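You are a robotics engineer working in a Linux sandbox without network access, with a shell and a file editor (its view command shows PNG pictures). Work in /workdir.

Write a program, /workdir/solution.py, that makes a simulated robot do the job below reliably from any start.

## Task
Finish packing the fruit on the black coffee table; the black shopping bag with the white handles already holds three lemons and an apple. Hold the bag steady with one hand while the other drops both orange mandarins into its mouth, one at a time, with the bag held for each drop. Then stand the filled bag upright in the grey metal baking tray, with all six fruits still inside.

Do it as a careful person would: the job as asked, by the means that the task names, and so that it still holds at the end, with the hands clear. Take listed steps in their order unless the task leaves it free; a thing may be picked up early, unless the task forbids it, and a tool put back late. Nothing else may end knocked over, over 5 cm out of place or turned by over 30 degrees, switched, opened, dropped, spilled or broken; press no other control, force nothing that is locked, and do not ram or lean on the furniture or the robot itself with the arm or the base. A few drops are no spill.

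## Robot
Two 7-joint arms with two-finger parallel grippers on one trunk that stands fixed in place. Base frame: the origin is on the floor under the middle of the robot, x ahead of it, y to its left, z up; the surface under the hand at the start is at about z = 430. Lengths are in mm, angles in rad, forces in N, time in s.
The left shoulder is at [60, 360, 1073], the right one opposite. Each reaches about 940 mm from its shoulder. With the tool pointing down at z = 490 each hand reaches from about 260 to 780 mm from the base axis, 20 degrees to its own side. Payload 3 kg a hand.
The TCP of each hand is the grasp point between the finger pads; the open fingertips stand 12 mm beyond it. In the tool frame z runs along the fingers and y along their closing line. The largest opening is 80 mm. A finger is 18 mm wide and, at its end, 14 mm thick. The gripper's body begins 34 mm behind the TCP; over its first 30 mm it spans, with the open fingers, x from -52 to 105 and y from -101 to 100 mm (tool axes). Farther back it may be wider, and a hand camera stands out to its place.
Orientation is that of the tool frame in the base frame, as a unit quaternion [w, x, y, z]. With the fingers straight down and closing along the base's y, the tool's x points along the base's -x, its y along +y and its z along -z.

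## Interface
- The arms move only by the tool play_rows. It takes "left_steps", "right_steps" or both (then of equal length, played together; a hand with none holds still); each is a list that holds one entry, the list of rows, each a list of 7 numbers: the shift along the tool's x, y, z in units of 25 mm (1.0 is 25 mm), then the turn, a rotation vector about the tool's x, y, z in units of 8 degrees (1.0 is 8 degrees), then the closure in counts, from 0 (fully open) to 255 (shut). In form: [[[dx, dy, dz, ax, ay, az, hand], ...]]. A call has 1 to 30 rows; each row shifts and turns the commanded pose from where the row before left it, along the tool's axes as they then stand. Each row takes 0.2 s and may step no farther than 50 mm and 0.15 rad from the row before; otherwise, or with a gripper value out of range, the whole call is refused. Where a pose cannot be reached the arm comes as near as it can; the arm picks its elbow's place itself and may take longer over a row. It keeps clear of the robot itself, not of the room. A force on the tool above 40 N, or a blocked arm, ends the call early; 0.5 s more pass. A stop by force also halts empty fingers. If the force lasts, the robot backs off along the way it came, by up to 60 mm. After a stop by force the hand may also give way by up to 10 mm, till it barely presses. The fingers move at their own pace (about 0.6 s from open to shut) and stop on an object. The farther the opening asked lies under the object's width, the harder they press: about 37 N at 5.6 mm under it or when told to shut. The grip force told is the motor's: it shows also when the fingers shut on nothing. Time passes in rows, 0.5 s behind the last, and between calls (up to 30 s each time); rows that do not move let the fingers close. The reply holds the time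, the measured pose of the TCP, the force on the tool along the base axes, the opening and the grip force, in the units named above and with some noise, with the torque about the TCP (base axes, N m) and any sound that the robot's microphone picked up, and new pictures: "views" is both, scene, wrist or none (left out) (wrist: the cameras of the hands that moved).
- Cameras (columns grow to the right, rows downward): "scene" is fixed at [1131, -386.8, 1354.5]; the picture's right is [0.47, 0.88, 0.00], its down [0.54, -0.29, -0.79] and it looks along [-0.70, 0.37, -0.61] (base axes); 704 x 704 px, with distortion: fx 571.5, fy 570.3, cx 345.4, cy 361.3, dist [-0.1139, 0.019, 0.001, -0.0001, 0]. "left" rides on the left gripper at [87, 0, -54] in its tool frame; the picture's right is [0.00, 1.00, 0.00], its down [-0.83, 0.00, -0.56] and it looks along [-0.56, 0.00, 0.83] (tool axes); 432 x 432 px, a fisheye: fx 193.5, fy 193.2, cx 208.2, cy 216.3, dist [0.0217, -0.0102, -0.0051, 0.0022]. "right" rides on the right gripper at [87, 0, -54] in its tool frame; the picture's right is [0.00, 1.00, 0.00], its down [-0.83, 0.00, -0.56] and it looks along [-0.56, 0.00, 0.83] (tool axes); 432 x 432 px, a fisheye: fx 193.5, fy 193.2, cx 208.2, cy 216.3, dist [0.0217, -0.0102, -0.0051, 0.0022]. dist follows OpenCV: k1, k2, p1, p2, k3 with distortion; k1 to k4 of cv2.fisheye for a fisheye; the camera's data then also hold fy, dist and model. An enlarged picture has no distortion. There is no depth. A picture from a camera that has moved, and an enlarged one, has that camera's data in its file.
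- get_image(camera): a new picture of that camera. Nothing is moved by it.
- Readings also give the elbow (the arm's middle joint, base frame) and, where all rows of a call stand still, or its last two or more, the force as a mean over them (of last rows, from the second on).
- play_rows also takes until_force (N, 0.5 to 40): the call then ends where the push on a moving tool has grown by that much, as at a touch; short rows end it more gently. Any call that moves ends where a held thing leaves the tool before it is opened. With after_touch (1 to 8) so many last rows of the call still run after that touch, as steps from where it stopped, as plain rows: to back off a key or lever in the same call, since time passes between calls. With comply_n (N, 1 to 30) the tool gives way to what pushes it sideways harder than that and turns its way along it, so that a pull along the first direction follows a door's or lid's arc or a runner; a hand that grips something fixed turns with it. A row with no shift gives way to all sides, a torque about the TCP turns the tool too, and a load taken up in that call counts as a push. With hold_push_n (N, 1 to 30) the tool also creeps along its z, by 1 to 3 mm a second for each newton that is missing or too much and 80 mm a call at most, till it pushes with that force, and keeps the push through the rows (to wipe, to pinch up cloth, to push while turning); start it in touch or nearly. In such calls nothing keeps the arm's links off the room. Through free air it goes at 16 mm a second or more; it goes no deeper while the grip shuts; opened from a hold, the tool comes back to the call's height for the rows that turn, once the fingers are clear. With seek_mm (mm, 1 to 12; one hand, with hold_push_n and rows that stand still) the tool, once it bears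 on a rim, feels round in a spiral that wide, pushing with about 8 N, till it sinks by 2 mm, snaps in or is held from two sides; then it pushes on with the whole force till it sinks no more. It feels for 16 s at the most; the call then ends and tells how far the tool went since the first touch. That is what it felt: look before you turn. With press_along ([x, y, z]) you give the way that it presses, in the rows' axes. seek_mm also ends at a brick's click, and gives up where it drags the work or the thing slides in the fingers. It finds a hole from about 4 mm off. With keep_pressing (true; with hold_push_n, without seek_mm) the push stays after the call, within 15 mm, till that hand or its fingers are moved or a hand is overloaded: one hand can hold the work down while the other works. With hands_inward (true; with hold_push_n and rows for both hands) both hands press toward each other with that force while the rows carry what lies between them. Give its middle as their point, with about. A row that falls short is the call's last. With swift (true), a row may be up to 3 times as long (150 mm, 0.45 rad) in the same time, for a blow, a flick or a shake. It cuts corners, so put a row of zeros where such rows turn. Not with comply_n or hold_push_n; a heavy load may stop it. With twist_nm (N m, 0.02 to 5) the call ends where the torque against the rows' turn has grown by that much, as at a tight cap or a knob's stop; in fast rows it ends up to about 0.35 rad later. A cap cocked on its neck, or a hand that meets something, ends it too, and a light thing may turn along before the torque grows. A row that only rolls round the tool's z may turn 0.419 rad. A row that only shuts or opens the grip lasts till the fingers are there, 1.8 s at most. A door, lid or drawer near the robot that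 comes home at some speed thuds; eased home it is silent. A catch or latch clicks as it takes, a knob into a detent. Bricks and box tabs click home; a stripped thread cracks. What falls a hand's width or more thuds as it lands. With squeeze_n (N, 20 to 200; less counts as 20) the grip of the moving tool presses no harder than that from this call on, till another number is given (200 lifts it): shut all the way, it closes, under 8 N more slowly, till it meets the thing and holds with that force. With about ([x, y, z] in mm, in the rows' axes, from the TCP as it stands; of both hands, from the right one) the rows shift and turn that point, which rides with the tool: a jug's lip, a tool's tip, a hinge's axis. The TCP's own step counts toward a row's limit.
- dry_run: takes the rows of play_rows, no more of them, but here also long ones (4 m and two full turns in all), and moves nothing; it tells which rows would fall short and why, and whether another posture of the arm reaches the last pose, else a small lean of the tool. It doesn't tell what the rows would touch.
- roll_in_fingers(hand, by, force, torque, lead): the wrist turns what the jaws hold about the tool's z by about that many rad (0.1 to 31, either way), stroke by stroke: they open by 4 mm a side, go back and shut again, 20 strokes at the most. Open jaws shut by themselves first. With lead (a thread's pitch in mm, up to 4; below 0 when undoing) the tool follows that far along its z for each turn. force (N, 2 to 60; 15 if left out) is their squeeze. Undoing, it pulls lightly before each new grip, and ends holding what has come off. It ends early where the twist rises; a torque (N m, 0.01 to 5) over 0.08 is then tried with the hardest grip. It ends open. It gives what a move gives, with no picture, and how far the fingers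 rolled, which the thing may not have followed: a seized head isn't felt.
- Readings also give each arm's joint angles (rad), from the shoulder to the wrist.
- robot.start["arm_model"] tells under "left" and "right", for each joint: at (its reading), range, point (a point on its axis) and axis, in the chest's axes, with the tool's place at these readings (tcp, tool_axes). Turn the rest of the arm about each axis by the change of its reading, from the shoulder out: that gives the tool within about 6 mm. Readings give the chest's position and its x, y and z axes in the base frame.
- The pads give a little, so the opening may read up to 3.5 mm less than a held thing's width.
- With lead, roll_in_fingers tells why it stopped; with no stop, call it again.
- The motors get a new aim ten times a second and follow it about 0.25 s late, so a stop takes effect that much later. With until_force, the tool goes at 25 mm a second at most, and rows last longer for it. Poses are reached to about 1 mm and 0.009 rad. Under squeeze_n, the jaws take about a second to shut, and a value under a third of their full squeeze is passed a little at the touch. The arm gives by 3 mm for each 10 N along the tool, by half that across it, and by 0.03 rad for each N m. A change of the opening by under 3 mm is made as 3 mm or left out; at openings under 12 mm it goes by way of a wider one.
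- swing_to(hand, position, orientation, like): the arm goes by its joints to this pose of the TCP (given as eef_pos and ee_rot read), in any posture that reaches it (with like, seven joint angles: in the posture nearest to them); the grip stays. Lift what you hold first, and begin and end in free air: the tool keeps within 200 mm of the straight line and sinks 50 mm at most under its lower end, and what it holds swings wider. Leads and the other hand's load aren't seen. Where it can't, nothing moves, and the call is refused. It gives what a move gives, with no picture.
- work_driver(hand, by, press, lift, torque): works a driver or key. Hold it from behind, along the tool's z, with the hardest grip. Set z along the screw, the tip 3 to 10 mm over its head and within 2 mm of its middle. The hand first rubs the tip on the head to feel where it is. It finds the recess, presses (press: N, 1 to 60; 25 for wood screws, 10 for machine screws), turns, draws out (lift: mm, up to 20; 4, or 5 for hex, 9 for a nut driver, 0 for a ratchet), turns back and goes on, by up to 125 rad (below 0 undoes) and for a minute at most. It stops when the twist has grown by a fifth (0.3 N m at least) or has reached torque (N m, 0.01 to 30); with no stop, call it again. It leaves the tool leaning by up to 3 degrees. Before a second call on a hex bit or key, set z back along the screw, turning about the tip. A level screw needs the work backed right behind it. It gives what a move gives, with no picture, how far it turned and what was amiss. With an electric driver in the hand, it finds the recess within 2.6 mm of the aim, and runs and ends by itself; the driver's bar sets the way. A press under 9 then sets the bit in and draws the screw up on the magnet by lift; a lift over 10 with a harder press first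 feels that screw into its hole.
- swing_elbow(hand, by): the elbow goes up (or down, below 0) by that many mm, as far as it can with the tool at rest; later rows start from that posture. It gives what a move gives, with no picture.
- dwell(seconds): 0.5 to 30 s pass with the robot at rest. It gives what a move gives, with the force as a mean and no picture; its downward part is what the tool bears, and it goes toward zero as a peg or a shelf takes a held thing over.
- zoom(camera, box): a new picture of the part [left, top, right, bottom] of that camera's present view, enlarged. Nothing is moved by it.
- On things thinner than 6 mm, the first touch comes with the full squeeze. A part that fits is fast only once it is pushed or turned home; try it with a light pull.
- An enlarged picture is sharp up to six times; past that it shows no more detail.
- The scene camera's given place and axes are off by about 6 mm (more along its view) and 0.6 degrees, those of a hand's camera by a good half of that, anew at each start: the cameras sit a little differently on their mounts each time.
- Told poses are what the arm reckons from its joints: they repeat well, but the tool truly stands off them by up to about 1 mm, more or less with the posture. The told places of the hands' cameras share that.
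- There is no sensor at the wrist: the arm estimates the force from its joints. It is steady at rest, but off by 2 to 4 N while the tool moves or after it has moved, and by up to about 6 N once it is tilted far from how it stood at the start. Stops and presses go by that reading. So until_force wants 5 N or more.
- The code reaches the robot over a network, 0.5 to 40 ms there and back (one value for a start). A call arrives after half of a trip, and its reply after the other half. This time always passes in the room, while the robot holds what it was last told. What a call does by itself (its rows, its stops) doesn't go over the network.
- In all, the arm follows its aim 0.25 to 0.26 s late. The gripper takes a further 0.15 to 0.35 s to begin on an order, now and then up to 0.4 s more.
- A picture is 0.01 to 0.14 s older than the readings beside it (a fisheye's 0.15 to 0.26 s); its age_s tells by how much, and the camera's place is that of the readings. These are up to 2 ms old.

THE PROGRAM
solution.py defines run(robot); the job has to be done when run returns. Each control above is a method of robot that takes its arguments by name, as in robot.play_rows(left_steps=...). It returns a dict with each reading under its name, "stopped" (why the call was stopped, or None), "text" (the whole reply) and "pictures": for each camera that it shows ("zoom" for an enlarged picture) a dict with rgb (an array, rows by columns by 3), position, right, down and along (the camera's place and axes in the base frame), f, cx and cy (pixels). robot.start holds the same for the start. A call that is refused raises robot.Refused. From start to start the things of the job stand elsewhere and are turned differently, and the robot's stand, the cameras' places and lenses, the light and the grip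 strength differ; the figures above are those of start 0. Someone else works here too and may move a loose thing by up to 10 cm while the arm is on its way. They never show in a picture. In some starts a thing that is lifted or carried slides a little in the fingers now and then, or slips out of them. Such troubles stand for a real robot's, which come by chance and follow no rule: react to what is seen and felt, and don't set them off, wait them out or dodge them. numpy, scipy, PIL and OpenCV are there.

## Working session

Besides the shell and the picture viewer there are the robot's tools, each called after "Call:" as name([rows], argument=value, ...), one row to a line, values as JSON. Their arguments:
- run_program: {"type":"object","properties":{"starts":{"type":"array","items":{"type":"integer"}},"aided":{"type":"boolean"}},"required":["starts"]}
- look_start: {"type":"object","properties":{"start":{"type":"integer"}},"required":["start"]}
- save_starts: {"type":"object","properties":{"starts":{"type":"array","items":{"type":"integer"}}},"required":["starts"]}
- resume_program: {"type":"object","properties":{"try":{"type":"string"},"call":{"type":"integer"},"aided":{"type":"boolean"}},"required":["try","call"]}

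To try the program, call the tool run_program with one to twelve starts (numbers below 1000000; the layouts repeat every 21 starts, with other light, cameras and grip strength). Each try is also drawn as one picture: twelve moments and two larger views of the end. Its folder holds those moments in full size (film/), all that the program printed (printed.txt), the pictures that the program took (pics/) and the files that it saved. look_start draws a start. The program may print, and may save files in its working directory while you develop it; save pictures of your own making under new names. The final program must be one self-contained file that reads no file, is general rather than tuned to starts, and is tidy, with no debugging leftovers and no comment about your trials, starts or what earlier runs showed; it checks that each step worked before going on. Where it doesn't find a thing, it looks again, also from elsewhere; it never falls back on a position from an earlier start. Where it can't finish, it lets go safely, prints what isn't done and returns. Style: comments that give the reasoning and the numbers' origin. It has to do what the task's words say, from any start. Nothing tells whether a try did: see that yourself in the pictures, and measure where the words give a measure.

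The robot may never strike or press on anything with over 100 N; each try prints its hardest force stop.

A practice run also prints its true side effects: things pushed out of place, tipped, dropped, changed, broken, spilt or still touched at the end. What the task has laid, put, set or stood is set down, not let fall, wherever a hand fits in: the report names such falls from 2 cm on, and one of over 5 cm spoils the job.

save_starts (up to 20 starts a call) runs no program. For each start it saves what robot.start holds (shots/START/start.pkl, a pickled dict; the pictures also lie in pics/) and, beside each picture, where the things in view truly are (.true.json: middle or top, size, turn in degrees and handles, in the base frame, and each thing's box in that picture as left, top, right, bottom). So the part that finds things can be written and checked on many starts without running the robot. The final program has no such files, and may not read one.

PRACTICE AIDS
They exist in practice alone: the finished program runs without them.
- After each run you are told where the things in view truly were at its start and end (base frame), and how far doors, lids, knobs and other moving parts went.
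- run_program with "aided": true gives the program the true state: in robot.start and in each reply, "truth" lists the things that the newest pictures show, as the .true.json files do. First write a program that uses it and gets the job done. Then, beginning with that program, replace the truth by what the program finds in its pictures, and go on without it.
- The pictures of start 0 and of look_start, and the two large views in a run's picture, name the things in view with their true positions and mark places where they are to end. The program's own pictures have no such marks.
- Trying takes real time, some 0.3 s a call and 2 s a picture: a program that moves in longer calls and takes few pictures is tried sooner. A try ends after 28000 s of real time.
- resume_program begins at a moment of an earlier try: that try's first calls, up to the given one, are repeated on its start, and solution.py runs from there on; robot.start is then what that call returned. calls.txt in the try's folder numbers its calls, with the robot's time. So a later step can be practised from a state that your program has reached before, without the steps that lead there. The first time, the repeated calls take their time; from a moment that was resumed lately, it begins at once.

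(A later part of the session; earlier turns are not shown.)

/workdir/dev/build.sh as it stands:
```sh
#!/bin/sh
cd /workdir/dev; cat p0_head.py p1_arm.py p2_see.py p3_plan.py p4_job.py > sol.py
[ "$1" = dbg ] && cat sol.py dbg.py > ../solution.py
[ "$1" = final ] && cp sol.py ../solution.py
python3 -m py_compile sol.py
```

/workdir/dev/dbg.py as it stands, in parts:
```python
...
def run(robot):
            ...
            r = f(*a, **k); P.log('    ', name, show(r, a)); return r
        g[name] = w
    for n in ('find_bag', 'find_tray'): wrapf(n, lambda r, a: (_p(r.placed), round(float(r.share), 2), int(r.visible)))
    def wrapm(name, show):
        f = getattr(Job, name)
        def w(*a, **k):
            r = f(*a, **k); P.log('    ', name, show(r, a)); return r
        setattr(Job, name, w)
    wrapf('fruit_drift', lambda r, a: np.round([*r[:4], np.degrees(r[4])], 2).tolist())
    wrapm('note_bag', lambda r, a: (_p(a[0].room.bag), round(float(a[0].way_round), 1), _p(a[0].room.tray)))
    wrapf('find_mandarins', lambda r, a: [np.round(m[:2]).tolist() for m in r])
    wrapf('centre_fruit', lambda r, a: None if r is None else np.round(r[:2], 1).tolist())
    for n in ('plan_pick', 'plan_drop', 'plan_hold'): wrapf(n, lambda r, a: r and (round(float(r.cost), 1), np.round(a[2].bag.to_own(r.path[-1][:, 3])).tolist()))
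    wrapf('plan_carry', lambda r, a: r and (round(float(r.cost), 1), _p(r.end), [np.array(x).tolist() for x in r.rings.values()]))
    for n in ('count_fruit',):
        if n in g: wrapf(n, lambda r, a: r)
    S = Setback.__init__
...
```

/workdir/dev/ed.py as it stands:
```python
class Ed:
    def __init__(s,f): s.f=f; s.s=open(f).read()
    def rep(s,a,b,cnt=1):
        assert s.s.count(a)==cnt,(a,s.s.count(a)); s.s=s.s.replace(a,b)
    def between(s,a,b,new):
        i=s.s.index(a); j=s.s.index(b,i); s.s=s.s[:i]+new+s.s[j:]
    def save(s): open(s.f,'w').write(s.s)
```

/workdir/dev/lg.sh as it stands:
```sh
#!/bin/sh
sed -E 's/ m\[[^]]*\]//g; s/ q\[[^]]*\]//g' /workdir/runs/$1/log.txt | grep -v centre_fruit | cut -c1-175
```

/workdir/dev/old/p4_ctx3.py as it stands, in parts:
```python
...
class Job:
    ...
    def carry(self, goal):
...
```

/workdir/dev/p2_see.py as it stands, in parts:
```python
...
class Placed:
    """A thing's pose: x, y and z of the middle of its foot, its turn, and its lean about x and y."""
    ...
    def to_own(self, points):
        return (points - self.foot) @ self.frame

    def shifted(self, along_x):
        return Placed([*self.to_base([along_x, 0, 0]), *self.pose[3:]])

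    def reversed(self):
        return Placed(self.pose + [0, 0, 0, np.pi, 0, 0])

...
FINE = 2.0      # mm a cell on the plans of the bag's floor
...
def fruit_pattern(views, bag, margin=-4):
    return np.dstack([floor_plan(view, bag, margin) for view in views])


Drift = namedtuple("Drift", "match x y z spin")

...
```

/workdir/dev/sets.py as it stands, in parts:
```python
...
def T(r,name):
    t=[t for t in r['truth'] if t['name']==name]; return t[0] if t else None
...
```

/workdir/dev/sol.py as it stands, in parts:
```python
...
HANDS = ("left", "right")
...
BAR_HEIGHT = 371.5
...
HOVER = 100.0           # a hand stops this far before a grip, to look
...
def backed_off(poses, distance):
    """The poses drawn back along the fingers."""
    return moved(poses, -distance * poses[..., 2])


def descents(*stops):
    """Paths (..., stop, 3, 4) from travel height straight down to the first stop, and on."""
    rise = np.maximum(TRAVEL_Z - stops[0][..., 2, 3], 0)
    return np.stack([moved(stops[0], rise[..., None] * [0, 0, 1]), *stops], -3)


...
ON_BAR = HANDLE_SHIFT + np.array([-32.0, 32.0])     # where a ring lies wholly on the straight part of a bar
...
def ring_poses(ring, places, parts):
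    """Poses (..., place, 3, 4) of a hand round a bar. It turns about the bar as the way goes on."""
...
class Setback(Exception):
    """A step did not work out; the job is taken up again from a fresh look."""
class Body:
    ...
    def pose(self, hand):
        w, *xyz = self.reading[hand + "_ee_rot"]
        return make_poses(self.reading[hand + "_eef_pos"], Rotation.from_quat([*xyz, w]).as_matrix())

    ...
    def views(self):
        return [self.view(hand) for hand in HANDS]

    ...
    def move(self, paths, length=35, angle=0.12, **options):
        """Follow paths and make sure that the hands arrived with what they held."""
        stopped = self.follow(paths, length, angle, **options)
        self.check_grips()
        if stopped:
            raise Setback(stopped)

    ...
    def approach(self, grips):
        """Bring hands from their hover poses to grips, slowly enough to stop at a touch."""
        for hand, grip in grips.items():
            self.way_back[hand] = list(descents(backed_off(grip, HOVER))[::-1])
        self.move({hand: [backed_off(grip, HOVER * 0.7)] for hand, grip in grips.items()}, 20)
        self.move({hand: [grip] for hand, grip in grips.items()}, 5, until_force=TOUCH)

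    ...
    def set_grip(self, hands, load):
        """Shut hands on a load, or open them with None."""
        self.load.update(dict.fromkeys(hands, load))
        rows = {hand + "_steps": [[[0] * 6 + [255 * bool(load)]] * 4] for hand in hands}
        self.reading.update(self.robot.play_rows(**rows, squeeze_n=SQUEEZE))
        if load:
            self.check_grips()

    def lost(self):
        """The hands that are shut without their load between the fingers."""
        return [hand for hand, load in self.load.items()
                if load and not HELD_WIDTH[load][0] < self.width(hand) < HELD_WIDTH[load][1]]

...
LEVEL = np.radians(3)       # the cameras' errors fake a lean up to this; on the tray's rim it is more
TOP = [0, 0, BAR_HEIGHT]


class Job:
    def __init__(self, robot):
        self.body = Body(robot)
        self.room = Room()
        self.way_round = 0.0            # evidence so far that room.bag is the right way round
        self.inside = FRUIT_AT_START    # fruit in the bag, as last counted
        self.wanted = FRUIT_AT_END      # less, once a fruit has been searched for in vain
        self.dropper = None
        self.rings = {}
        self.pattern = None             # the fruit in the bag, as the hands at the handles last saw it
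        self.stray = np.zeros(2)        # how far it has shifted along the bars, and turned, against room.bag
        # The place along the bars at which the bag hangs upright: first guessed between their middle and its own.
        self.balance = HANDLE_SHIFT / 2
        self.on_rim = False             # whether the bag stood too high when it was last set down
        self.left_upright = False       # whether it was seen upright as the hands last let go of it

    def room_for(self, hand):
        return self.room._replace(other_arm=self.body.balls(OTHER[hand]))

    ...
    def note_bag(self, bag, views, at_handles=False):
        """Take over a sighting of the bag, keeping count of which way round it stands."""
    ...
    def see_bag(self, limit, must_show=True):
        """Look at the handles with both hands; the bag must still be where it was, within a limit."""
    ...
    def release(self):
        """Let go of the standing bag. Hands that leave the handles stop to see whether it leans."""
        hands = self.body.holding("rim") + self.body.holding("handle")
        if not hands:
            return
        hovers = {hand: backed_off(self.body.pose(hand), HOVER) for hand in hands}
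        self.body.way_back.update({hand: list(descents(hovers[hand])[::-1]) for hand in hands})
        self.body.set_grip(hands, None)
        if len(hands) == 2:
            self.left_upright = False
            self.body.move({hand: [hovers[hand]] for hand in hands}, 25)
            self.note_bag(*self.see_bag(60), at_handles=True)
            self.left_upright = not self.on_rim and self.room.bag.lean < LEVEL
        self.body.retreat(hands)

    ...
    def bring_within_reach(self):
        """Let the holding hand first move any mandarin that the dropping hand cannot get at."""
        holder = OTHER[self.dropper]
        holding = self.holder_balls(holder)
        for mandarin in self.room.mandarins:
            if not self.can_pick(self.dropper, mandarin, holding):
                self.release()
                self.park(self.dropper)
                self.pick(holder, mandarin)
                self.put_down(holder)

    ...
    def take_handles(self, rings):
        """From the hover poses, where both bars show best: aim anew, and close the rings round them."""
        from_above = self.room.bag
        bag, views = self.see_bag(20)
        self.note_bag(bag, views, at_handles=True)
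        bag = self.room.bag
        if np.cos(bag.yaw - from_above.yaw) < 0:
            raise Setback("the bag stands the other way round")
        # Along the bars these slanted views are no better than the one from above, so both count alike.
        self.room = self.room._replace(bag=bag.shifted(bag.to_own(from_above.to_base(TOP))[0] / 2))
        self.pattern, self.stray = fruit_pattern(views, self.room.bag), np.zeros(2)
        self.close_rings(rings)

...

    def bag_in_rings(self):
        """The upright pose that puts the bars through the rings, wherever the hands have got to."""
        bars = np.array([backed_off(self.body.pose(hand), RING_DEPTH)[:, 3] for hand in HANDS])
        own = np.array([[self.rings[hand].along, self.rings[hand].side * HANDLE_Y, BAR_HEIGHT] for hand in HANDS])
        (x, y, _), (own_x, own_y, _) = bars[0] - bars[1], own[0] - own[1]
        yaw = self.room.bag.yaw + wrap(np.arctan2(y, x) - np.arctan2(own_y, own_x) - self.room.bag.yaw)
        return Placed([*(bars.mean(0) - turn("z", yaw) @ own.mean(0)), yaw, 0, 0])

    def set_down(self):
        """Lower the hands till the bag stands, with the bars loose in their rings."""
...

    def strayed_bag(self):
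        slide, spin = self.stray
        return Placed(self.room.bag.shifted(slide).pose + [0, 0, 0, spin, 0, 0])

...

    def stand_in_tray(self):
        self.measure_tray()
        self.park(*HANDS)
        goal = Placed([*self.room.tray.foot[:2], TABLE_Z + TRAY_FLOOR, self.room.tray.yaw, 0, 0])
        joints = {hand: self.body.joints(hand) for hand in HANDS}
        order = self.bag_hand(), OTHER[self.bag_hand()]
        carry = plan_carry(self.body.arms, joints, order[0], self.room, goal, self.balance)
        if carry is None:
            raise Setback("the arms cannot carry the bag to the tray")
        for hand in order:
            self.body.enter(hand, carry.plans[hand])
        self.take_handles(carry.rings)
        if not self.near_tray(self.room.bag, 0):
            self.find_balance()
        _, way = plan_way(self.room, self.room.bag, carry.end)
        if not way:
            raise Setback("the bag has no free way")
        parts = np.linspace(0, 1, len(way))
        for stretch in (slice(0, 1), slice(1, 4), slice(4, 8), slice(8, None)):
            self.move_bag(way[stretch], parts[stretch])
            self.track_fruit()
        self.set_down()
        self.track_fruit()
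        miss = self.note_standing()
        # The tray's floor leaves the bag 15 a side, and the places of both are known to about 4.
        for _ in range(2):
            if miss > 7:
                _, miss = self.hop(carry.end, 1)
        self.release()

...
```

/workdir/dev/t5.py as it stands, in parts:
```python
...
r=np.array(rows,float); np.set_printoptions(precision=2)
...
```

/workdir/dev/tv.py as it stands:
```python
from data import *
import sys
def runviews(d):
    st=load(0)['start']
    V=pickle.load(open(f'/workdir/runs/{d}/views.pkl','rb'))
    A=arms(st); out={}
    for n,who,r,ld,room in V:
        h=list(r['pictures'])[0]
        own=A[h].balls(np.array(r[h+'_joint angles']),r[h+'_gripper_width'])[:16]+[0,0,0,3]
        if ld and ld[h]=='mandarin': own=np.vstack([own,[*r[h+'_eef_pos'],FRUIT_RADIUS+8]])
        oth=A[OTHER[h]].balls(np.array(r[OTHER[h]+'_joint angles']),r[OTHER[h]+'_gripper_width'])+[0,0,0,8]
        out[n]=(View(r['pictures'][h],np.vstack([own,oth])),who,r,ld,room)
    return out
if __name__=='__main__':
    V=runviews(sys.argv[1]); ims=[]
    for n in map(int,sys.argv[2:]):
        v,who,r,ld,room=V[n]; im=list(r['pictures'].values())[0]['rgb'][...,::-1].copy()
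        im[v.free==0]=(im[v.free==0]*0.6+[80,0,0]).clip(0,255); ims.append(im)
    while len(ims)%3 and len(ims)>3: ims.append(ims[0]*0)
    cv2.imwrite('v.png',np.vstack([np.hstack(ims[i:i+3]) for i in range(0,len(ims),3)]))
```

```bash
cd /workdir/dev && cat sets.py | head -40; cat > t51.py <<'E'
from sets import *
import sys
def drift2(pattern, views, bag, spins, reach=60):
    found=[]
    for z, spin in itertools.product(range(-30, 16, 5), np.radians(spins)):
        wider = fruit_pattern(views, Placed(bag.pose + [0, 0, z, spin, 0, 0]), reach - 4)
        _, match, _, (y, x) = cv2.minMaxLoc(cv2.matchTemplate(wider, pattern, cv2.TM_CCOEFF_NORMED))
        found.append(Drift(match, x * FINE - reach, y * FINE - reach, z, spin))
    return max(found)
for f in sorted(sum([glob.glob(f'/workdir/runs/{p}/views.pkl') for p in sys.argv[1:]],[])):
    name=f.split('/')[3]; V=runviews(name); ns=[n for n in V if ('track_fruit' in V[n][1] or 'see_bag<take' in V[n][1]) and 'left' in V[n][2]['pictures']]
    for spins in ([0],):
      out=[];pat=None;hang=0;k=0
      for i,n in enumerate(ns):
        vs=[V[n][0],V[n+1][0]]; who=V[n][1]
        if 'see_bag' in who:
            k+=1
            if k>1: break
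            if i+1>=len(ns) or 'see_bag' in V[ns[i+1]][1]: continue
            prev=Placed(V[ns[i+1]][4][1]); pat=fruit_pattern(vs,prev); hang=0; continue
        bag=Placed(V[n][4][1])
        d=drift2(pat,vs,bag.shifted(hang),spins); hang+=d.x
        t=T(V[n][2],'shopping bag'); tr=''
        if t and 'note_st' in who: tr=' T%d'%bag.to_own(np.array(t['centre']))[0]
        out.append('%s[%.2f %d(%d) %d %d%s]'%('S' if 'note_st' in who else 'h',d.match,d.x,hang,d.y,d.z,tr))
        pat=fruit_pattern(vs,bag.shifted(hang))
        if 'note_st' in who: hang=0
      print(name[4:],*out,flush=True)
E
time python3 t51.py '019*' '021*' '022*'
```

```text
from tv import *
def T(r,name):
    t=[t for t in r['truth'] if t['name']==name]; return t[0] if t else None
def bagp(t): return Placed([*t['centre'][:2],t['centre'][2]-189,np.radians(t['yaw']),0,0])
def trayp(t): return Placed([*t['centre'][:2],430,np.radians(t['yaw']+90),0,0])
def sets(pattern='01[23]_start*',old=True):
    """(name, kind, views, bag truth, tray truth)"""
    if old:
      for s in sorted(FILES):
        d=load(s); A=arms(d['start']); b=bagp(d['T']['shopping bag'][0]); t=trayp(d['T']['baking sheet'][0])
        yield f'o{s}','survey',views(A,d['survey']),b,t
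    for f in sorted(glob.glob(f'/workdir/runs/{pattern}/views.pkl')):
        name=f.split('/')[3]; V=runviews(name); groups=[]; b=t=None
        for n,(v,who,r,ld,room) in V.items():
            tb,tt=T(r,'shopping bag'),T(r,'baking sheet')
            b=tb or b; t=tt or t
            if b is None or t is None: continue
            h=list(r['pictures'])[0]; z=r[h+'_eef_pos'][2]
            kind=('survey' if who.startswith('view<survey') else 'extra' if 'survey' in who else 'tray' if 'measure_tray' in who else ('hover' if z>830 else 'grip') if 'see_bag' in who else 'carry' if who.startswith('view<carry') else 'end' if who.startswith('view<stand') else 'other')
            if groups and groups[-1][1]==kind and n-groups[-1][5]<=(5 if kind=='tray' else 1): groups[-1][2].append(v); groups[-1][5]=n
            else: groups.append([f'{name[1:3]}s{name[9:]}:{n}',kind,[v],b,t,n])
        for g in groups:
            if g[3]['tilt']<3: yield g[0],g[1],g[2],bagp(g[3]),trayp(g[4])
start42 h[0.67 0(0) -2 5] h[0.96 -8(-8) 2 -5] h[0.89 8(0) 6 -5] h[0.92 4(4) 0 0] h[0.95 -2(2) -4 -5]
start43 h[0.81 2(2) 0 0] h[0.96 8(10) 0 -5] h[0.95 -10(0) -2 0] h[0.93 8(8) -4 0] h[0.95 -2(6) -2 0]
start45 h[0.85 2(2) 0 -5] h[0.98 16(18) 2 -5] h[0.94 -12(6) 2 0] h[0.93 2(8) -4 5] h[0.93 0(8) 2 0]
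start51 h[0.83 2(2) 0 0] h[0.93 6(8) 8 -5] h[0.95 2(10) 0 0] h[0.95 0(10) 0 0] h[0.96 0(10) -2 -5]
start53 h[0.89 0(0) 0 0] h[0.98 20(20) -2 -10] h[0.93 -16(4) 0 0] h[0.98 0(4) 2 0] h[0.93 0(4) -4 5] h[0.92 0(4) 0 0]
start54 h[0.81 0(0) -2 0] h[0.96 -12(-12) 2 -5] h[0.93 10(-2) -2 0] h[0.90 -12(-14) -2 0] h[0.87 2(-12) 2 0]
start56 h[0.74 2(2) 0 -5] h[0.97 -20(-18) 2 -5] h[0.93 8(-10) 4 0] h[0.91 16(6) -2 0] h[0.94 -4(2) 0 5] h[0.92 2(4) 2 0]
start62 h[0.71 2(2) 0 -5] h[0.97 -12(-10) 4 -5] h[0.94 8(-2) 0 0] h[0.96 -4(-6) -2 0] h[0.94 0(-6) 0 0]Traceback (most recent call last):
  File "/workdir/dev/t51.py", line 23, in <module>
    t=T(V[n][2],'shopping bag'); tr=''
  File "/workdir/dev/sets.py", line 3, in T
    t=[t for t in r['truth'] if t['name']==name]; return t[0] if t else None
                  ~^^^^^^^^^
KeyError: 'truth'

real	0m10.273s
user	0m9.325s
sys	0m0.662s
```

```bash
cd /workdir/dev && sed -i "s/t=\[t for t in r\['truth'\] if/t=[t for t in r.get('truth',[]) if/" sets.py && time python3 t51.py '021*' '022*'; python3 t48.py '021*' '022*' | tr -d '\n' | sed 's/02[12]_/\n/g'
```

```text
start67 S[0.78 0(0) -2 -5] h[0.87 22(22) 0 -10] S[0.94 -18(4) 0 5] h[0.95 8(8) 2 -10] h[0.98 2(10) -2 0] h[0.95 0(10) 2 5] S[0.84 -2(8) -6 5]
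start69 S[0.73 0(0) -2 0] h[0.94 -12(-12) -2 -5] S[0.95 8(-4) 2 5] h[0.96 0(0) -2 -5] h[0.84 -4(-4) 0 0] h[0.85 -4(-8) 0 0] S[0.85 6(-2) -4 0]
start75 S[0.88 0(0) 0 0] h[0.97 -12(-12) 0 -5] S[0.97 8(-4) 0 5] h[0.97 -4(-4) 0 -5] h[0.75 -2(-6) -4 0] h[0.85 -2(-8) -6 0] S[0.97 6(-2) 4 5]
start76 S[0.73 -2(-2) 0 0] h[0.90 -14(-14) 6 -5] S[0.86 12(-2) -2 0] h[0.96 2(2) 0 -5] h[0.96 0(2) -4 0] h[0.91 -2(0) -2 0] S[0.94 2(2) 0 5]
start78 S[0.75 0(0) -2 0] h[0.96 -8(-8) -2 -5] S[0.92 6(-2) 0 5] h[0.93 0(0) 0 -5] h[0.80 -4(-4) -2 0] h[0.81 0(-4) -2 -5] S[0.93 4(0) 0 10]
start80 S[0.78 -2(-2) 0 0] h[0.96 -6(-6) 2 -5] S[0.96 4(-2) -2 5] h[0.97 -2(-2) 0 -5] h[0.89 -8(-10) 2 0] h[0.87 -2(-12) 4 5] S[0.81 6(-6) 0 5]
start81 S[0.83 0(0) 0 0] h[0.95 -14(-14) 2 -5] S[0.91 10(-4) 0 5] h[0.98 -2(-2) 0 -5] h[0.89 -4(-6) -4 0] h[0.83 -4(-10) 0 5] S[0.84 6(-4) 4 5]
start82 S[0.76 0(0) 2 0] h[0.96 -18(-18) 2 -5] S[0.91 10(-8) 0 5] h[0.93 -14(-14) 2 -5] S[0.92 8(-6) -2 5] h[0.97 -10(-10) 2 -5] S[0.90 8(-2) -4 5] h[0.93 -2(-2) 2 -5] h[0.79 2(0) 2 5]
start101 S[0.71 0(0) -2 0] h[0.93 -14(-14) 8 -5] S[0.82 4(-10) 0 5] h[0.97 6(6) -2 -5] S[0.98 -2(4) 0 5] h[0.96 0(0) 2 -5] h[0.91 -6(-6) -2 0] h[0.88 -4(-10) 2 0] S[0.82 8(-2) 4 5]
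start103 S[0.62 4(4) 18 -30] h[0.96 -20(-20) -2 -5] S[0.87 18(-2) 0 0] h[0.87 -2(-2) 4 -5] h[0.70 4(2) 8 5] h[0.66 -2(0) 4 15] S[0.86 -4(-4) 4 10]
start124 S[0.66 0(0) 2 0] h[0.98 -16(-16) -2 -5] S[0.98 12(-4) 4 5] h[0.98 -2(-2) 0 -5] h[0.73 0(-2) 4 5] h[0.71 -2(-4) 8 15] S[0.94 -2(-6) 4 10]
start63 S[0.77 2(2) -2 0] h[0.95 -4(-4) 0 -5] S[0.92 2(-2) 0 5] h[0.97 0(0) 2 -5] h[0.84 0(0) 2 0] h[0.87 -2(-2) 2 0] S[0.92 2(0) 2 0]
start65 S[0.75 0(0) 0 0] h[0.95 -12(-12) -4 -5] S[0.90 10(-2) 0 5] h[0.95 -2(-2) 2 -10] h[0.92 0(-2) 0 5] h[0.96 -2(-4) 0 0] S[0.89 2(-2) 0 5]
start68 S[0.81 0(0) -2 0] h[0.98 -6(-6) 2 -5] S[0.97 4(-2) -2 5] h[0.95 0(0) 2 -10] h[0.90 2(2) 2 0] h[0.87 0(2) -6 0] S[0.97 0(2) 2 5]
start70
start71 S[0.71 -2(-2) -4 -5] h[0.88 36(36) 2 -5] S[0.76 -28(8) -2 5] h[0.86 28(28) 2 -5] S[0.74 -18(10) -6 10] h[0.81 18(18) 12 -20]

start67     S[0.79 0(0) -4 -5 -2] h[0.90 22(22) 0 -5 1] S[0.96 -18(4) 0 5 -2] h[0.96 8(8) 4 -5 0] h[0.98 2(10) -2 0 0] h[0.95 0(10) 2 5 0] S[0.86 -2(8) -6 5 -2]
start69     S[0.73 0(0) -2 0 -1] h[0.95 -12(-12) -2 -5 0] S[0.96 8(-4) 2 5 1] h[0.97 0(0) -2 -5 0] h[0.84 -4(-4) 0 0 1] h[0.85 -4(-8) 0 0 0] S[0.87 6(-2) -4 5 2]
start75     S[0.88 0(0) 0 0 0] h[0.97 -12(-12) 0 -5 0] S[0.97 10(-2) 0 5 1] h[0.98 -2(-2) 2 -5 0] h[0.76 -2(-4) -4 0 1] h[0.84 -2(-6) -6 0 0] S[0.97 6(0) 4 5 -1]
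start76     S[0.73 -2(-2) 0 0 0] h[0.90 -14(-14) 6 -5 0] S[0.87 10(-4) -2 5 -1] h[0.96 0(0) -2 -5 0] h[0.96 0(0) -4 0 0] h[0.91 -2(-2) -2 0 0] S[0.95 2(0) 0 5 -1]
start78     S[0.75 0(0) -2 0 0] h[0.96 -8(-8) -2 -5 0] S[0.93 6(-2) 0 5 1] h[0.94 0(0) 0 -5 -1] h[0.80 -4(-4) -2 0 1] h[0.81 0(-4) -2 -5 -1] S[0.93 4(0) 0 10 0]
start80     S[0.78 -2(-2) 0 0 -1] h[0.97 -6(-6) 2 -5 0] S[0.96 4(-2) -2 5 0] h[0.97 -2(-2) 0 -5 0] h[0.89 -8(-10) 2 0 0] h[0.87 -2(-12) 4 5 -1] S[0.83 6(-6) 0 5 -2]
start81     S[0.83 0(0) 0 0 -1] h[0.96 -12(-12) 2 -5 1] S[0.92 10(-2) 0 5 -1] h[0.98 0(0) 0 -5 0] h[0.89 -4(-4) -4 0 0] h[0.83 -4(-8) 0 0 -1] S[0.85 6(-2) 4 0 -1]
start82     S[0.77 2(2) 2 0 1] h[0.96 -16(-16) 2 -5 0] S[0.92 10(-6) 0 5 2] h[0.94 -14(-14) 2 -5 0] S[0.92 8(-6) -2 5 1] h[0.98 -10(-10) 2 -5 0] S[0.91 8(-2) -4 5 1] h[0.93 -2(-2) 2 -5 1] h[0.79 2(0) 2 5 0]
start101     S[0.71 0(0) -2 0 0] h[0.93 -14(-14) 8 -5 0] S[0.82 4(-10) 0 5 -1] h[0.98 6(6) -2 -5 0] S[0.98 -2(4) 0 5 -1] h[0.96 0(0) 2 -5 0] h[0.91 -6(-6) -2 0 0] h[0.88 -4(-10) 2 0 0] S[0.83 8(-2) 4 5 -1]
start103     S[0.63 2(2) 2 -5 1] h[0.97 -22(-22) -2 -5 0] S[0.89 18(-4) 0 0 2] h[0.90 -4(-4) 4 -5 -1] h[0.70 4(0) 6 0 1] h[0.66 -2(-2) 2 10 0] S[0.86 -4(-6) 4 10 0]
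start124     S[0.66 2(2) 2 -5 1] h[0.98 -16(-16) -2 -5 0] S[0.98 12(-4) 4 5 1] h[0.98 -2(-2) 0 -5 0] h[0.73 0(-2) 4 5 0] h[0.70 0(-2) 6 10 0] S[0.94 -2(-4) 4 10 0]
start63     S[0.77 0(0) -2 0 -1] h[0.95 -6(-6) 0 -5 0] S[0.92 2(-4) 0 5 0] h[0.97 -2(-2) 2 -5 0] h[0.84 0(-2) 2 0 0] h[0.87 -2(-4) 2 0 0] S[0.92 2(-2) 2 0 0]
start65     S[0.75 0(0) 0 0 0] h[0.95 -12(-12) -4 -5 -1] S[0.91 10(-2) 0 5 1] h[0.95 -2(-2) 2 -10 0] h[0.92 0(-2) 0 5 -1] h[0.96 -2(-4) 0 0 0] S[0.89 2(-2) 0 5 1]
start68     S[0.81 0(0) -2 0 0] h[0.98 -6(-6) 2 -5 0] S[0.97 4(-2) -4 5 1] h[0.96 0(0) 2 -5 -1] h[0.90 0(0) 2 0 1] h[0.87 0(0) -6 0 1] S[0.97 0(0) 2 5 0]
start70
start71     S[0.71 -2(-2) -4 -5 -1] h[0.88 36(36) 2 -5 -1] S[0.76 -28(8) -4 5 -2] h[0.86 26(26) 4 -5 -1] S[0.74 -18(8) -6 10 -1] h[0.81 14(14) 12 -20 -2]     S[0.72 -4(-4) -2 0 1] h[0.95 32(32) -2 -5 -1] S[0.64 -20(12) -4 10 0] h[0.88 26(26) 8 -15 1] S[0.59 -22(4) -10 10 -4] h[0.54 16(16) 20 -30 2]
real	0m26.616s
user	0m24.129s
sys	0m2.208s
```

```bash
cd /workdir/dev && mkdir -p old/c23 && cp p*.py old/c23/ && cat > e53.py <<'E'
from ed import Ed
e=Ed('p2_see.py')
e.between('Drift = namedtuple','    return max(found)','''Drift = namedtuple("Drift", "match x y z")


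def fruit_drift(pattern, views, bag, heights, reach=60):
    """How far, in the bag's axes, the fruit has strayed from an earlier pattern of the same cameras.

    The black bag hardly shows, and the handles are too near to the hands that hold them. But the fruit
    lies still in the bag, and cameras whose errors stay the same follow it to about 2 mm.
    """
    found = []
    for z in heights:
        wider = fruit_pattern(views, bag.raised(z), reach - 4)
        _, match, _, (y, x) = cv2.minMaxLoc(cv2.matchTemplate(wider, pattern, cv2.TM_CCOEFF_NORMED))
        found.append(Drift(match, x * FINE - reach, y * FINE - reach, z))
''')
e.rep('''    def reversed(self):''','''    def raised(self, height):
        return Placed(self.pose + [0, 0, height, 0, 0, 0])

    def reversed(self):''')
e.save()
e=Ed('p4_job.py')
e.rep('''    def lost(self):''','''    def back_off(self, hands):
        """Open the hands and draw them back along their fingers, to their hover poses."""
        for hand in hands:
            self.way_back[hand] = list(descents(backed_off(self.pose(hand), HOVER))[::-1])
        self.set_grip(hands, None)
        self.move({hand: self.way_back[hand][:1] for hand in hands}, 25)

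    def lost(self):''')
e.rep('''        self.stray = np.zeros(2)        # how far it has shifted along the bars, and turned, against room.bag
''','''        self.slide = 0.0                # how far it has shifted along the bars, against room.bag
''')
e.between('''        hovers = {hand: backed_off(self.body.pose(hand), HOVER)''','''            self.note_bag(*self.see_bag(60)''','''        self.left_upright = False
        self.body.back_off(hands)
        if len(hands) == 2:
''')
e.between('''        self.pattern, self.stray = fruit_pattern(views''','''    def bag_in_rings''','''        self.pattern, self.slide = fruit_pattern(views, self.room.bag), 0.0
        self.rings = rings
        self.body.approach({hand: ring_poses(rings[hand], [self.room.bag], [0])[0] for hand in HANDS})
        # On the way down the handles come to hide half of the fruit, so a poorer match has to do.
        drift = self.track_fruit(STANDING, 0.2)
        if max(abs(drift.x), abs(drift.y)) > 15:
            raise Setback("the bag is no longer where it was")
        self.note_slide()
        self.body.set_grip(HANDS, "handle")

    def track_fruit(self, heights, least_match=0.35):
        """How the fruit has strayed from its planned way since the last look, which it matches by 0.6 or more."""
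        views = self.body.views()
        drift = fruit_drift(self.pattern, views, self.room.bag.shifted(self.slide), heights)
        if drift.match < least_match:
            raise Setback("the fruit does not show under the hands")
        self.slide += drift.x
        self.pattern = fruit_pattern(views, self.room.bag.shifted(self.slide))
        return drift

    def note_slide(self):
        """Take over how far the standing bag has slid along its bars. Gives that distance."""
        slide, self.slide = self.slide, 0.0
        self.room = self.room._replace(bag=self.room.bag.shifted(slide))
        self.rings = {hand: ring._replace(along=ring.along - slide) for hand, ring in self.rings.items()}
        return abs(slide)

    def move_bag(self, places, parts):
        """Take the bag through some places, at 50 mm/s: then it hardly swings and its fruit lies still."""
        was_upright = not self.room.bag.lean
        self.body.move({hand: ring_poses(ring, places, parts) for hand, ring in self.rings.items()}, 10, 0.035)
        self.room = self.room._replace(bag=places[-1])
        # Shut fingers cannot tell whether they hold a bar, but the fruit shows whether the bag has come along.
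        # In the rings it sinks by 6. With one handle out it tilts by 5 deg, which shifts its foot by 30.
        drift = self.track_fruit(HANGING)
        if was_upright and (drift.z < -18 or abs(drift.y) > 15):
            raise Setback("the bag is not where the hands are")

''')
e.between('''    def strayed_bag(self):''','''    def stand_in_tray(self):''','''    def land(self):
        """Set the bag down. Gives by how much it missed the place under the hands."""
        self.set_down()
        self.track_fruit(STANDING)
        return self.note_slide()

    def hop(self, goal, part):
        """Lift the bag just clear of the tray's rim and take it to a goal near by."""
        self.move_bag([self.room.bag.raised(28), goal.raised(28)], [part, part])

    def find_balance(self):
        """Try how the bag hangs, and shift the rings over its weight. Askew, it might land on the tray's rim."""
        for _ in range(3):
            rings = self.rings
            self.hop(self.room.bag, 0)
            askew = self.slide
            self.land()
            # That much is made good as it lands and rights itself: the bars then slide through the rings.
            if abs(askew) < 17:
                break
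            # Just lifted, its foot swings out twice as far as its weight lies off the rings.
            self.body.back_off(HANDS)
            self.take_handles({hand: ring._replace(along=np.clip(ring.along - askew / 2, *ON_BAR))
                               for hand, ring in rings.items()})
        self.balance = np.mean([ring.along for ring in self.rings.values()])

''')
e.between('''            self.move_bag(way[stretch], parts[stretch])''','''        self.release()

    def look_into_bag''','''            self.move_bag(way[stretch], parts[stretch])
        miss = self.land()
        # The tray's floor leaves the bag 15 a side, and the places of both are known to about 4.
        for _ in range(2):
            if miss > 7:
                self.hop(carry.end, 1)
                miss = self.land()
''')
e.rep('''TOP = [0, 0, BAR_HEIGHT]
''','''TOP = [0, 0, BAR_HEIGHT]
# Heights, against the planned one, at which the fruit is looked for. A bag that is left behind lies far lower.
STANDING, HANGING = range(-10, 16, 5), range(-30, 16, 5)
''')
e.save()
d=Ed('dbg.py'); d.rep("np.round([*r[:4], np.degrees(r[4])], 2).tolist()","np.round(r, 2).tolist()"); d.save()
E
python3 e53.py && ./build.sh dbg && python3 -m pyflakes sol.py 2>/dev/null; sed -n '/def release/,/# ---- mandarins/p' p4_job.py; sed -n '/def take_handles/,/def track_fruit/p' p4_job.py; sed -n '/def stand_in_tray/,/def look_into/p' p4_job.py
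```

```text
    def release(self):
        """Let go of the standing bag. Hands that leave the handles stop to see whether it leans."""
        hands = self.body.holding("rim") + self.body.holding("handle")
        if not hands:
            return
        self.left_upright = False
        self.body.back_off(hands)
        if len(hands) == 2:
            self.note_bag(*self.see_bag(60), at_handles=True)
            self.left_upright = not self.on_rim and self.room.bag.lean < LEVEL
        self.body.retreat(hands)

    # ---- mandarins
    def take_handles(self, rings):
        """From the hover poses, where both bars show best: aim anew, and close the rings round them."""
        from_above = self.room.bag
        bag, views = self.see_bag(20)
        self.note_bag(bag, views, at_handles=True)
        bag = self.room.bag
        if np.cos(bag.yaw - from_above.yaw) < 0:
            raise Setback("the bag stands the other way round")
        # Along the bars these slanted views are no better than the one from above, so both count alike.
        self.room = self.room._replace(bag=bag.shifted(bag.to_own(from_above.to_base(TOP))[0] / 2))
        self.pattern, self.slide = fruit_pattern(views, self.room.bag), 0.0
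        self.rings = rings
        self.body.approach({hand: ring_poses(rings[hand], [self.room.bag], [0])[0] for hand in HANDS})
        # On the way down the handles come to hide half of the fruit, so a poorer match has to do.
        drift = self.track_fruit(STANDING, 0.2)
        if max(abs(drift.x), abs(drift.y)) > 15:
            raise Setback("the bag is no longer where it was")
        self.note_slide()
        self.body.set_grip(HANDS, "handle")

    def track_fruit(self, heights, least_match=0.35):
    def stand_in_tray(self):
        self.measure_tray()
        self.park(*HANDS)
        goal = Placed([*self.room.tray.foot[:2], TABLE_Z + TRAY_FLOOR, self.room.tray.yaw, 0, 0])
        joints = {hand: self.body.joints(hand) for hand in HANDS}
        order = self.bag_hand(), OTHER[self.bag_hand()]
        carry = plan_carry(self.body.arms, joints, order[0], self.room, goal, self.balance)
        if carry is None:
            raise Setback("the arms cannot carry the bag to the tray")
        for hand in order:
            self.body.enter(hand, carry.plans[hand])
        self.take_handles(carry.rings)
        if not self.near_tray(self.room.bag, 0):
            self.find_balance()
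        _, way = plan_way(self.room, self.room.bag, carry.end)
        if not way:
            raise Setback("the bag has no free way")
        parts = np.linspace(0, 1, len(way))
        for stretch in (slice(0, 1), slice(1, 4), slice(4, 8), slice(8, None)):
            self.move_bag(way[stretch], parts[stretch])
        miss = self.land()
        # The tray's floor leaves the bag 15 a side, and the places of both are known to about 4.
        for _ in range(2):
            if miss > 7:
                self.hop(carry.end, 1)
                miss = self.land()
        self.release()

    def look_into_bag(self, views):
```

Call:
run_program(starts=[92,91,145,122,97,134])

```text
start 92: the program ran to its end; ended at 275 s after 159 calls; force stops 0; side effects: none; picture: runs/023_start92/film.png
truly, at the start (base frame, mm): shopping bag middle [691.0, -280.0, 619.0], turned 180.0 degrees; mandarin middle [522.0, -185.0, 454.0], turned 140.0 degrees; mandarin middle [605.0, -89.0, 454.0], turned 91.0 degrees; baking sheet middle [587.0, 251.0, 439.0], turned -84.0 degrees
truly, at the end (base frame, mm): shopping bag middle [585.0, 257.0, 623.0], turned -177.0 degrees; mandarin middle [647.0, 265.0, 466.0], turned -20.0 degrees; mandarin middle [591.0, 250.0, 462.0], turned 25.0 degrees; baking sheet middle [587.0, 251.0, 439.0], turned -84.0 degrees
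Done: the bag stands in the tray with all its fruit.

start 91: the program ran to its end; ended at 228 s after 124 calls; force stops 0; side effects: none; picture: runs/023_start91/film.png
truly, at the start (base frame, mm): shopping bag middle [440.0, 314.0, 619.0], turned 0.0 degrees; mandarin middle [598.0, 227.0, 454.0], turned -176.0 degrees; mandarin middle [385.0, 116.0, 454.0], turned -153.0 degrees; baking sheet middle [578.0, -284.0, 439.0], turned -82.0 degrees
truly, at the end (base frame, mm): shopping bag middle [585.0, -282.0, 623.0], turned 8.0 degrees; mandarin middle [601.0, -291.0, 462.0], turned 41.0 degrees; mandarin middle [616.0, -234.0, 465.0], turned -145.0 degrees; baking sheet middle [578.0, -284.0, 439.0], turned -82.0 degrees
Done: the bag stands in the tray with all its fruit.

start 145: the program ran to its end; ended at 195 s after 110 calls; force stops 0; side effects: none; picture: runs/023_start145/film.png
truly, at the start (base frame, mm): shopping bag middle [399.0, 180.0, 619.0], turned 0.0 degrees; mandarin middle [546.0, 15.0, 454.0], turned -96.0 degrees; mandarin middle [359.0, -29.0, 454.0], turned 54.0 degrees; baking sheet middle [565.0, -360.0, 439.0], turned 54.0 degrees
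truly, at the end (base frame, mm): shopping bag middle [575.0, -359.0, 623.0], turned -36.0 degrees; mandarin middle [624.0, -396.0, 462.0], turned -38.0 degrees; mandarin middle [559.0, -381.0, 462.0], turned -6.0 degrees; baking sheet middle [565.0, -360.0, 439.0], turned 54.0 degrees
Done: the bag stands in the tray with all its fruit.

start 122: the program ran to its end; ended at 219 s after 119 calls; force stops 0; side effects: none; picture: runs/023_start122/film.png
truly, at the start (base frame, mm): shopping bag middle [395.0, 180.0, 619.0], turned 0.0 degrees; mandarin middle [588.0, 19.0, 454.0], turned -173.0 degrees; mandarin middle [353.0, -29.0, 454.0], turned -109.0 degrees; baking sheet middle [529.0, -365.0, 439.0], turned 15.0 degrees
truly, at the end (base frame, mm): shopping bag middle [523.0, -368.0, 623.0], turned 103.0 degrees; mandarin middle [526.0, -301.0, 465.0], turned -17.0 degrees; mandarin middle [540.0, -391.0, 462.0], turned -96.0 degrees; baking sheet middle [529.0, -365.0, 439.0], turned 15.0 degrees
Setback: it found no way there; nothing moved
Done: the bag stands in the tray with all its fruit.

start 97: the program ran to its end; ended at 209 s after 111 calls; force stops 0; side effects: none; picture: runs/023_start97/film.png
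truly, at the start (base frame, mm): shopping bag middle [333.0, 230.0, 619.0], turned 0.0 degrees; mandarin middle [544.0, -25.0, 454.0], turned 64.0 degrees; mandarin middle [370.0, 36.0, 454.0], turned 0.0 degrees; baking sheet middle [457.0, -258.0, 439.0], turned 9.0 degrees
truly, at the end (base frame, mm): shopping bag middle [457.0, -260.0, 623.0], turned 98.0 degrees; mandarin middle [436.0, -290.0, 465.0], turned 115.0 degrees; mandarin middle [425.0, -221.0, 466.0], turned 41.0 degrees; baking sheet middle [457.0, -258.0, 439.0], turned 9.0 degrees
Done: the bag stands in the tray with all its fruit.

start 134: the program ran to its end; ended at 250 s after 136 calls; force stops 0; side effects: none; picture: runs/023_start134/film.png
truly, at the start (base frame, mm): shopping bag middle [691.0, -280.0, 619.0], turned -180.0 degrees; mandarin middle [522.0, -185.0, 454.0], turned 141.0 degrees; mandarin middle [605.0, -89.0, 454.0], turned 91.0 degrees; baking sheet middle [587.0, 251.0, 439.0], turned -83.0 degrees
truly, at the end (base frame, mm): shopping bag middle [691.0, -280.0, 619.0], turned -180.0 degrees; mandarin middle [562.0, -485.0, 454.0], turned 104.0 degrees; mandarin middle [569.0, -16.0, 454.0], turned 113.0 degrees; baking sheet middle [587.0, 251.0, 439.0], turned -83.0 degrees
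Setback: there is no free place for the mandarin
Setback: there is no free place for the mandarin
Setback: there is no free place for the mandarin
Setback: there is no free place for the mandarin
Setback: there is no free place for the mandarin
Setback: there is no free place for the mandarin
Setback: there is no free place for the mandarin
Setback: there is no free place for the mandarin
Setback: there is no free place for the mandarin
Setback: there is no free place for the mandarin
Setback: there is no free place for the mandarin
Setback: there is no free place for the mandarin
Not done: the bag has not been seen to stand upright in the tray.
Not done: 2 of the mandarins still lie on the table.
```

```bash
cd /workdir/dev; ./lg.sh 023_start134 | awk '!/plan_pick None/' | head -90; echo; ./lg.sh 023_start134 | tail -12
```

```text
1 t2 swing enter<go_aside<park<looks<survey<advance  | l [565, 290, 1008] w80.0 F[1, -3, 1] dq0.01 dp0.4 
2 t4 swing enter<go_aside<park<looks<survey<advance  | r [565, -290, 1009] w80.0 F[1, 1, -2] dq0.02 dp0.6 
3 t4 get_i view<looks<survey<advance  left 
4 t4 get_i view<looks<survey<advance  right 
     find_bag ([675.4, -267.0, 435.6, 0.1, 2.2], 0.9, 20)
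     note_bag ([690.2, -277.7, 430.0, 180.3, 0.0], 3.4, None)
     find_tray ([587.5, 246.5, 431.7, 5.3, 0.0], 0.57, 40)
5 t8 swing enter<look_from<looks<survey<advance  | l [652, 32, 930] w80.0 F[-1, 0, 1] dq0.01 dp0.6 
6 t8 play_ enter<look_from<looks<survey<advance  | l [651, 32, 908] w80.0 F[-2, -1, 1] 
7 t8 get_i view<look_from<looks<survey<advance  left 
8 t9 play_ retreat<look_from<looks<survey<advance  | l [652, 32, 929] w80.0 F[-2, -2, 0] 
9 t11 swing enter<go_aside<park<looks<survey<advance  | l [565, 290, 1008] w80.0 F[0, -1, 1] dq0.03 dp0.6 
     find_bag ([688.5, -271.5, 437.9, 179.2, 1.2], 0.9, 20)
     note_bag ([691.2, -277.9, 430.0, 179.3, 0.0], 12.0, None)
     find_tray ([592.7, 247.9, 431.9, 6.0, 0.0], 0.75, 40)
     find_mandarins [[610.0, -93.0], [527.0, -190.0]]
     plan_hold (4.1, [-98.0, 50.0, 289.0])
     plan_drop (3.3, [42.0, 0.0, 371.0])
     plan_hold (4.7, [98.0, 40.0, 289.0])
     plan_drop None
     plan_pick (1.8, [84.0, -184.0, 27.0])
10 t19 swing enter<act<pick<bring_within_reach<pack<advan  | r [596, -69, 931] w80.0 F[1, 1, 0] dq0.02 dp0.7 
11 t22 play_ enter<act<pick<bring_within_reach<pack<advan  | r [596, -70, 553] w80.0 F[1, 4, 2] 
12 t22 get_i view<see_mandarin<pick<bring_within_reach<pa  right 
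13 t23 play_ approach<pick<bring_within_reach<pack<advanc  | r [596, -72, 523] w80.0 F[0, 4, 0] 
14 t27 play_ approach<pick<bring_within_reach<pack<advanc  | r [607, -88, 458] w80.0 F[0, 2, 0] 
15 t27 get_i view<see_mandarin<pick<bring_within_reach<pa  right 
16 t29 play_ set_grip<pick<bring_within_reach<pack<advanc  | r [607, -88, 458] w54.1 F[0, 2, 0] 
17 t34 play_ retreat<pick<bring_within_reach<pack<advance  | r [591, -65, 930] w54.1 F[1, 2, 0] 
     plan_hold (4.2, [-98.0, 50.0, 289.0])
     plan_drop (3.3, [42.0, 0.0, 371.0])
     plan_hold (4.7, [98.0, 40.0, 289.0])
     plan_drop None
     plan_pick (0.8, [126.0, -260.0, 27.0])
     plan_pick (0.9, [126.0, -260.0, 27.0])
18 t40 swing enter<put_down<bring_within_reach<pack<advan  | r [545, 0, 930] w54.1 F[2, 1, -1] dq0.02 dp0.5 
19 t43 play_ enter<put_down<bring_within_reach<pack<advan  | r [545, -1, 554] w54.1 F[0, 4, 1] 
20 t44 play_ put_down<bring_within_reach<pack<advance  | r [569, -16, 472] w54.1 F[0, 4, 0] 
21 t47 play_ put_down<bring_within_reach<pack<advance  | r [569, -16, 458] w54.1 F[0, 2, 3] STOP stopped in row 12 (right hand): the force on the tool changed by as much as wa
22 t49 play_ set_grip<put_down<bring_within_reach<pack<ad  | r [569, -16, 458] w80.0 F[0, 2, 3] 
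23 t53 play_ retreat<put_down<bring_within_reach<pack<adv  | r [544, -1, 929] w80.0 F[0, 2, 1] 
     plan_pick (1.1, [166.0, -85.0, 27.0])
24 t55 swing enter<act<pick<bring_within_reach<pack<advan  | r [501, -179, 930] w80.0 F[1, 3, 1] dq0.21 dp0.3 
25 t58 play_ enter<act<pick<bring_within_reach<pack<advan  | r [501, -181, 552] w80.0 F[0, 2, 1] 
26 t58 get_i view<see_mandarin<pick<bring_within_reach<pa  right 
27 t59 play_ approach<pick<bring_within_reach<pack<advanc  | r [507, -176, 524] w80.0 F[1, 1, 0] 
28 t62 play_ approach<pick<bring_within_reach<pack<advanc  | r [524, -183, 457] w80.0 F[0, 3, 3] 
29 t62 get_i view<see_mandarin<pick<bring_within_reach<pa  right 
30 t66 play_ set_grip<pick<bring_within_reach<pack<advanc  | r [524, -183, 457] w55.3 F[0, 3, 2] 
31 t70 play_ retreat<pick<bring_within_reach<pack<advance  | r [499, -176, 930] w55.3 F[2, 2, -1] 
     plan_hold (4.3, [-98.0, 50.0, 289.0])
     plan_drop (3.3, [42.0, 0.0, 371.0])
     plan_hold (4.7, [98.0, 40.0, 289.0])
     plan_drop None
SETBACK there is no free place for the mandarin
32 t76 swing enter<go_aside<park<looks<survey<advance  | r [565, -290, 1009] w55.3 F[1, 2, -3] dq0.00 dp0.5 
33 t76 get_i view<looks<survey<advance  left 
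34 t76 get_i view<looks<survey<advance  right 
     find_bag ([692.6, -267.6, 436.8, 179.6, 2.0], 1.0, 12)
35 t79 swing enter<look_from<looks<survey<advance  | l [652, 32, 930] w80.0 F[-1, 0, 0] dq0.02 dp0.4 
36 t80 play_ enter<look_from<looks<survey<advance  | l [652, 32, 909] w80.0 F[0, -1, 1] 
37 t80 get_i view<look_from<looks<survey<advance  left 
38 t81 play_ retreat<look_from<looks<survey<advance  | l [652, 32, 930] w80.0 F[0, 0, 1] 
39 t83 swing enter<go_aside<park<looks<survey<advance  | l [565, 291, 1008] w80.0 F[1, -1, 0] dq0.00 dp0.9 
     find_bag ([693.4, -264.3, 437.6, 179.4, 2.2], 1.0, 14)
     note_bag ([690.8, -277.5, 430.0, 179.1, 0.0], 17.3, [592.7, 247.9, 431.9, 6.0, 0.0])
     find_tray ([592.8, 248.7, 431.3, 6.2, 0.0], 0.78, 40)
     find_mandarins [[574.0, -17.0]]
     plan_hold (4.1, [-98.0, 50.0, 289.0])
     plan_drop (3.3, [42.0, 0.0, 371.0])
     plan_hold (4.7, [98.0, 40.0, 289.0])
     plan_drop None
SETBACK there is no free place for the mandarin
40 t88 swing enter<go_aside<park<looks<survey<advance  | l [565, 290, 1008] w80.0 F[0, 0, 0] dq0.04 dp0.4 
41 t88 get_i view<looks<survey<advance  left 
42 t88 get_i view<looks<survey<advance  right 
     find_bag ([690.7, -268.8, 435.6, 179.1, 2.0], 1.0, 12)
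43 t91 swing enter<look_from<looks<survey<advance  | l [652, 31, 930] w80.0 F[-3, 0, 1] dq0.02 dp0.7 
44 t92 play_ enter<look_from<looks<survey<advance  | l [652, 32, 909] w80.0 F[-3, -1, 2] 
45 t92 get_i view<look_from<looks<survey<advance  left 
46 t93 play_ retreat<look_from<looks<survey<advance  | l [652, 32, 930] w80.0 F[0, 0, 0] 
47 t95 swing enter<go_aside<park<looks<survey<advance  | l [565, 290, 1008] w80.0 F[0, -1, 1] dq0.04 dp0.3 
     find_bag ([690.2, -266.8, 435.9, 179.5, 1.8], 1.0, 13)
48 t98 swing enter<look_from<looks<survey<advance  | l [413, -31, 930] w80.0 F[2, -2, 0] dq0.03 dp1.5 
49 t99 play_ enter<look_from<looks<survey<advance  | l [412, -32, 908] w80.0 F[1, -1, 2] 
50 t99 get_i view<look_from<looks<survey<advance  left 
51 t100 play_ retreat<look_from<looks<survey<advance  | l [411, -33, 930] w80.0 F[2, 0, 1] 
52 t103 swing enter<go_aside<park<looks<survey<advance  | l [566, 288, 1008] w80.0 F[-1, -1, 1] dq0.04 dp1.9 
     find_bag ([690.2, -266.8, 435.9, 179.5, 1.8], 1.0, 13)
53 t106 swing enter<look_from<looks<survey<advance  | l [700, 205, 930] w80.0 F[1, 0, 0] dq0.01 dp0.4 

     plan_hold (4.6, [98.0, 40.0, 289.0])
     plan_drop None
SETBACK there is no free place for the mandarin
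     plan_pick (1.0, [121.0, 217.0, 27.0])
130 t235 swing enter<put_down<let_go  | r [575, -508, 930] w55.3 F[0, 2, -2] dq0.01 dp0.4 
131 t238 play_ enter<put_down<let_go  | r [574, -509, 556] w55.3 F[1, 1, -1] 
132 t239 play_ put_down<let_go  | r [568, -496, 472] w55.3 F[2, 2, 1] 
133 t242 play_ put_down<let_go  | r [568, -496, 460] w55.3 F[0, 3, 1] STOP stopped in row 12 (right hand): the force on the tool changed by as much as was asked; the commanded
134 t244 play_ set_grip<put_down<let_go  | r [568, -496, 460] w80.0 F[0, 2, 0] 
135 t248 play_ retreat<put_down<let_go  | r [575, -508, 930] w80.0 F[1, 2, -1] 
136 t250 swing enter<go_aside<park<let_go  | r [519, -300, 1024] w80.0 F[2, 1, 0] dq0.10 dp0.8 
cpu 77
```

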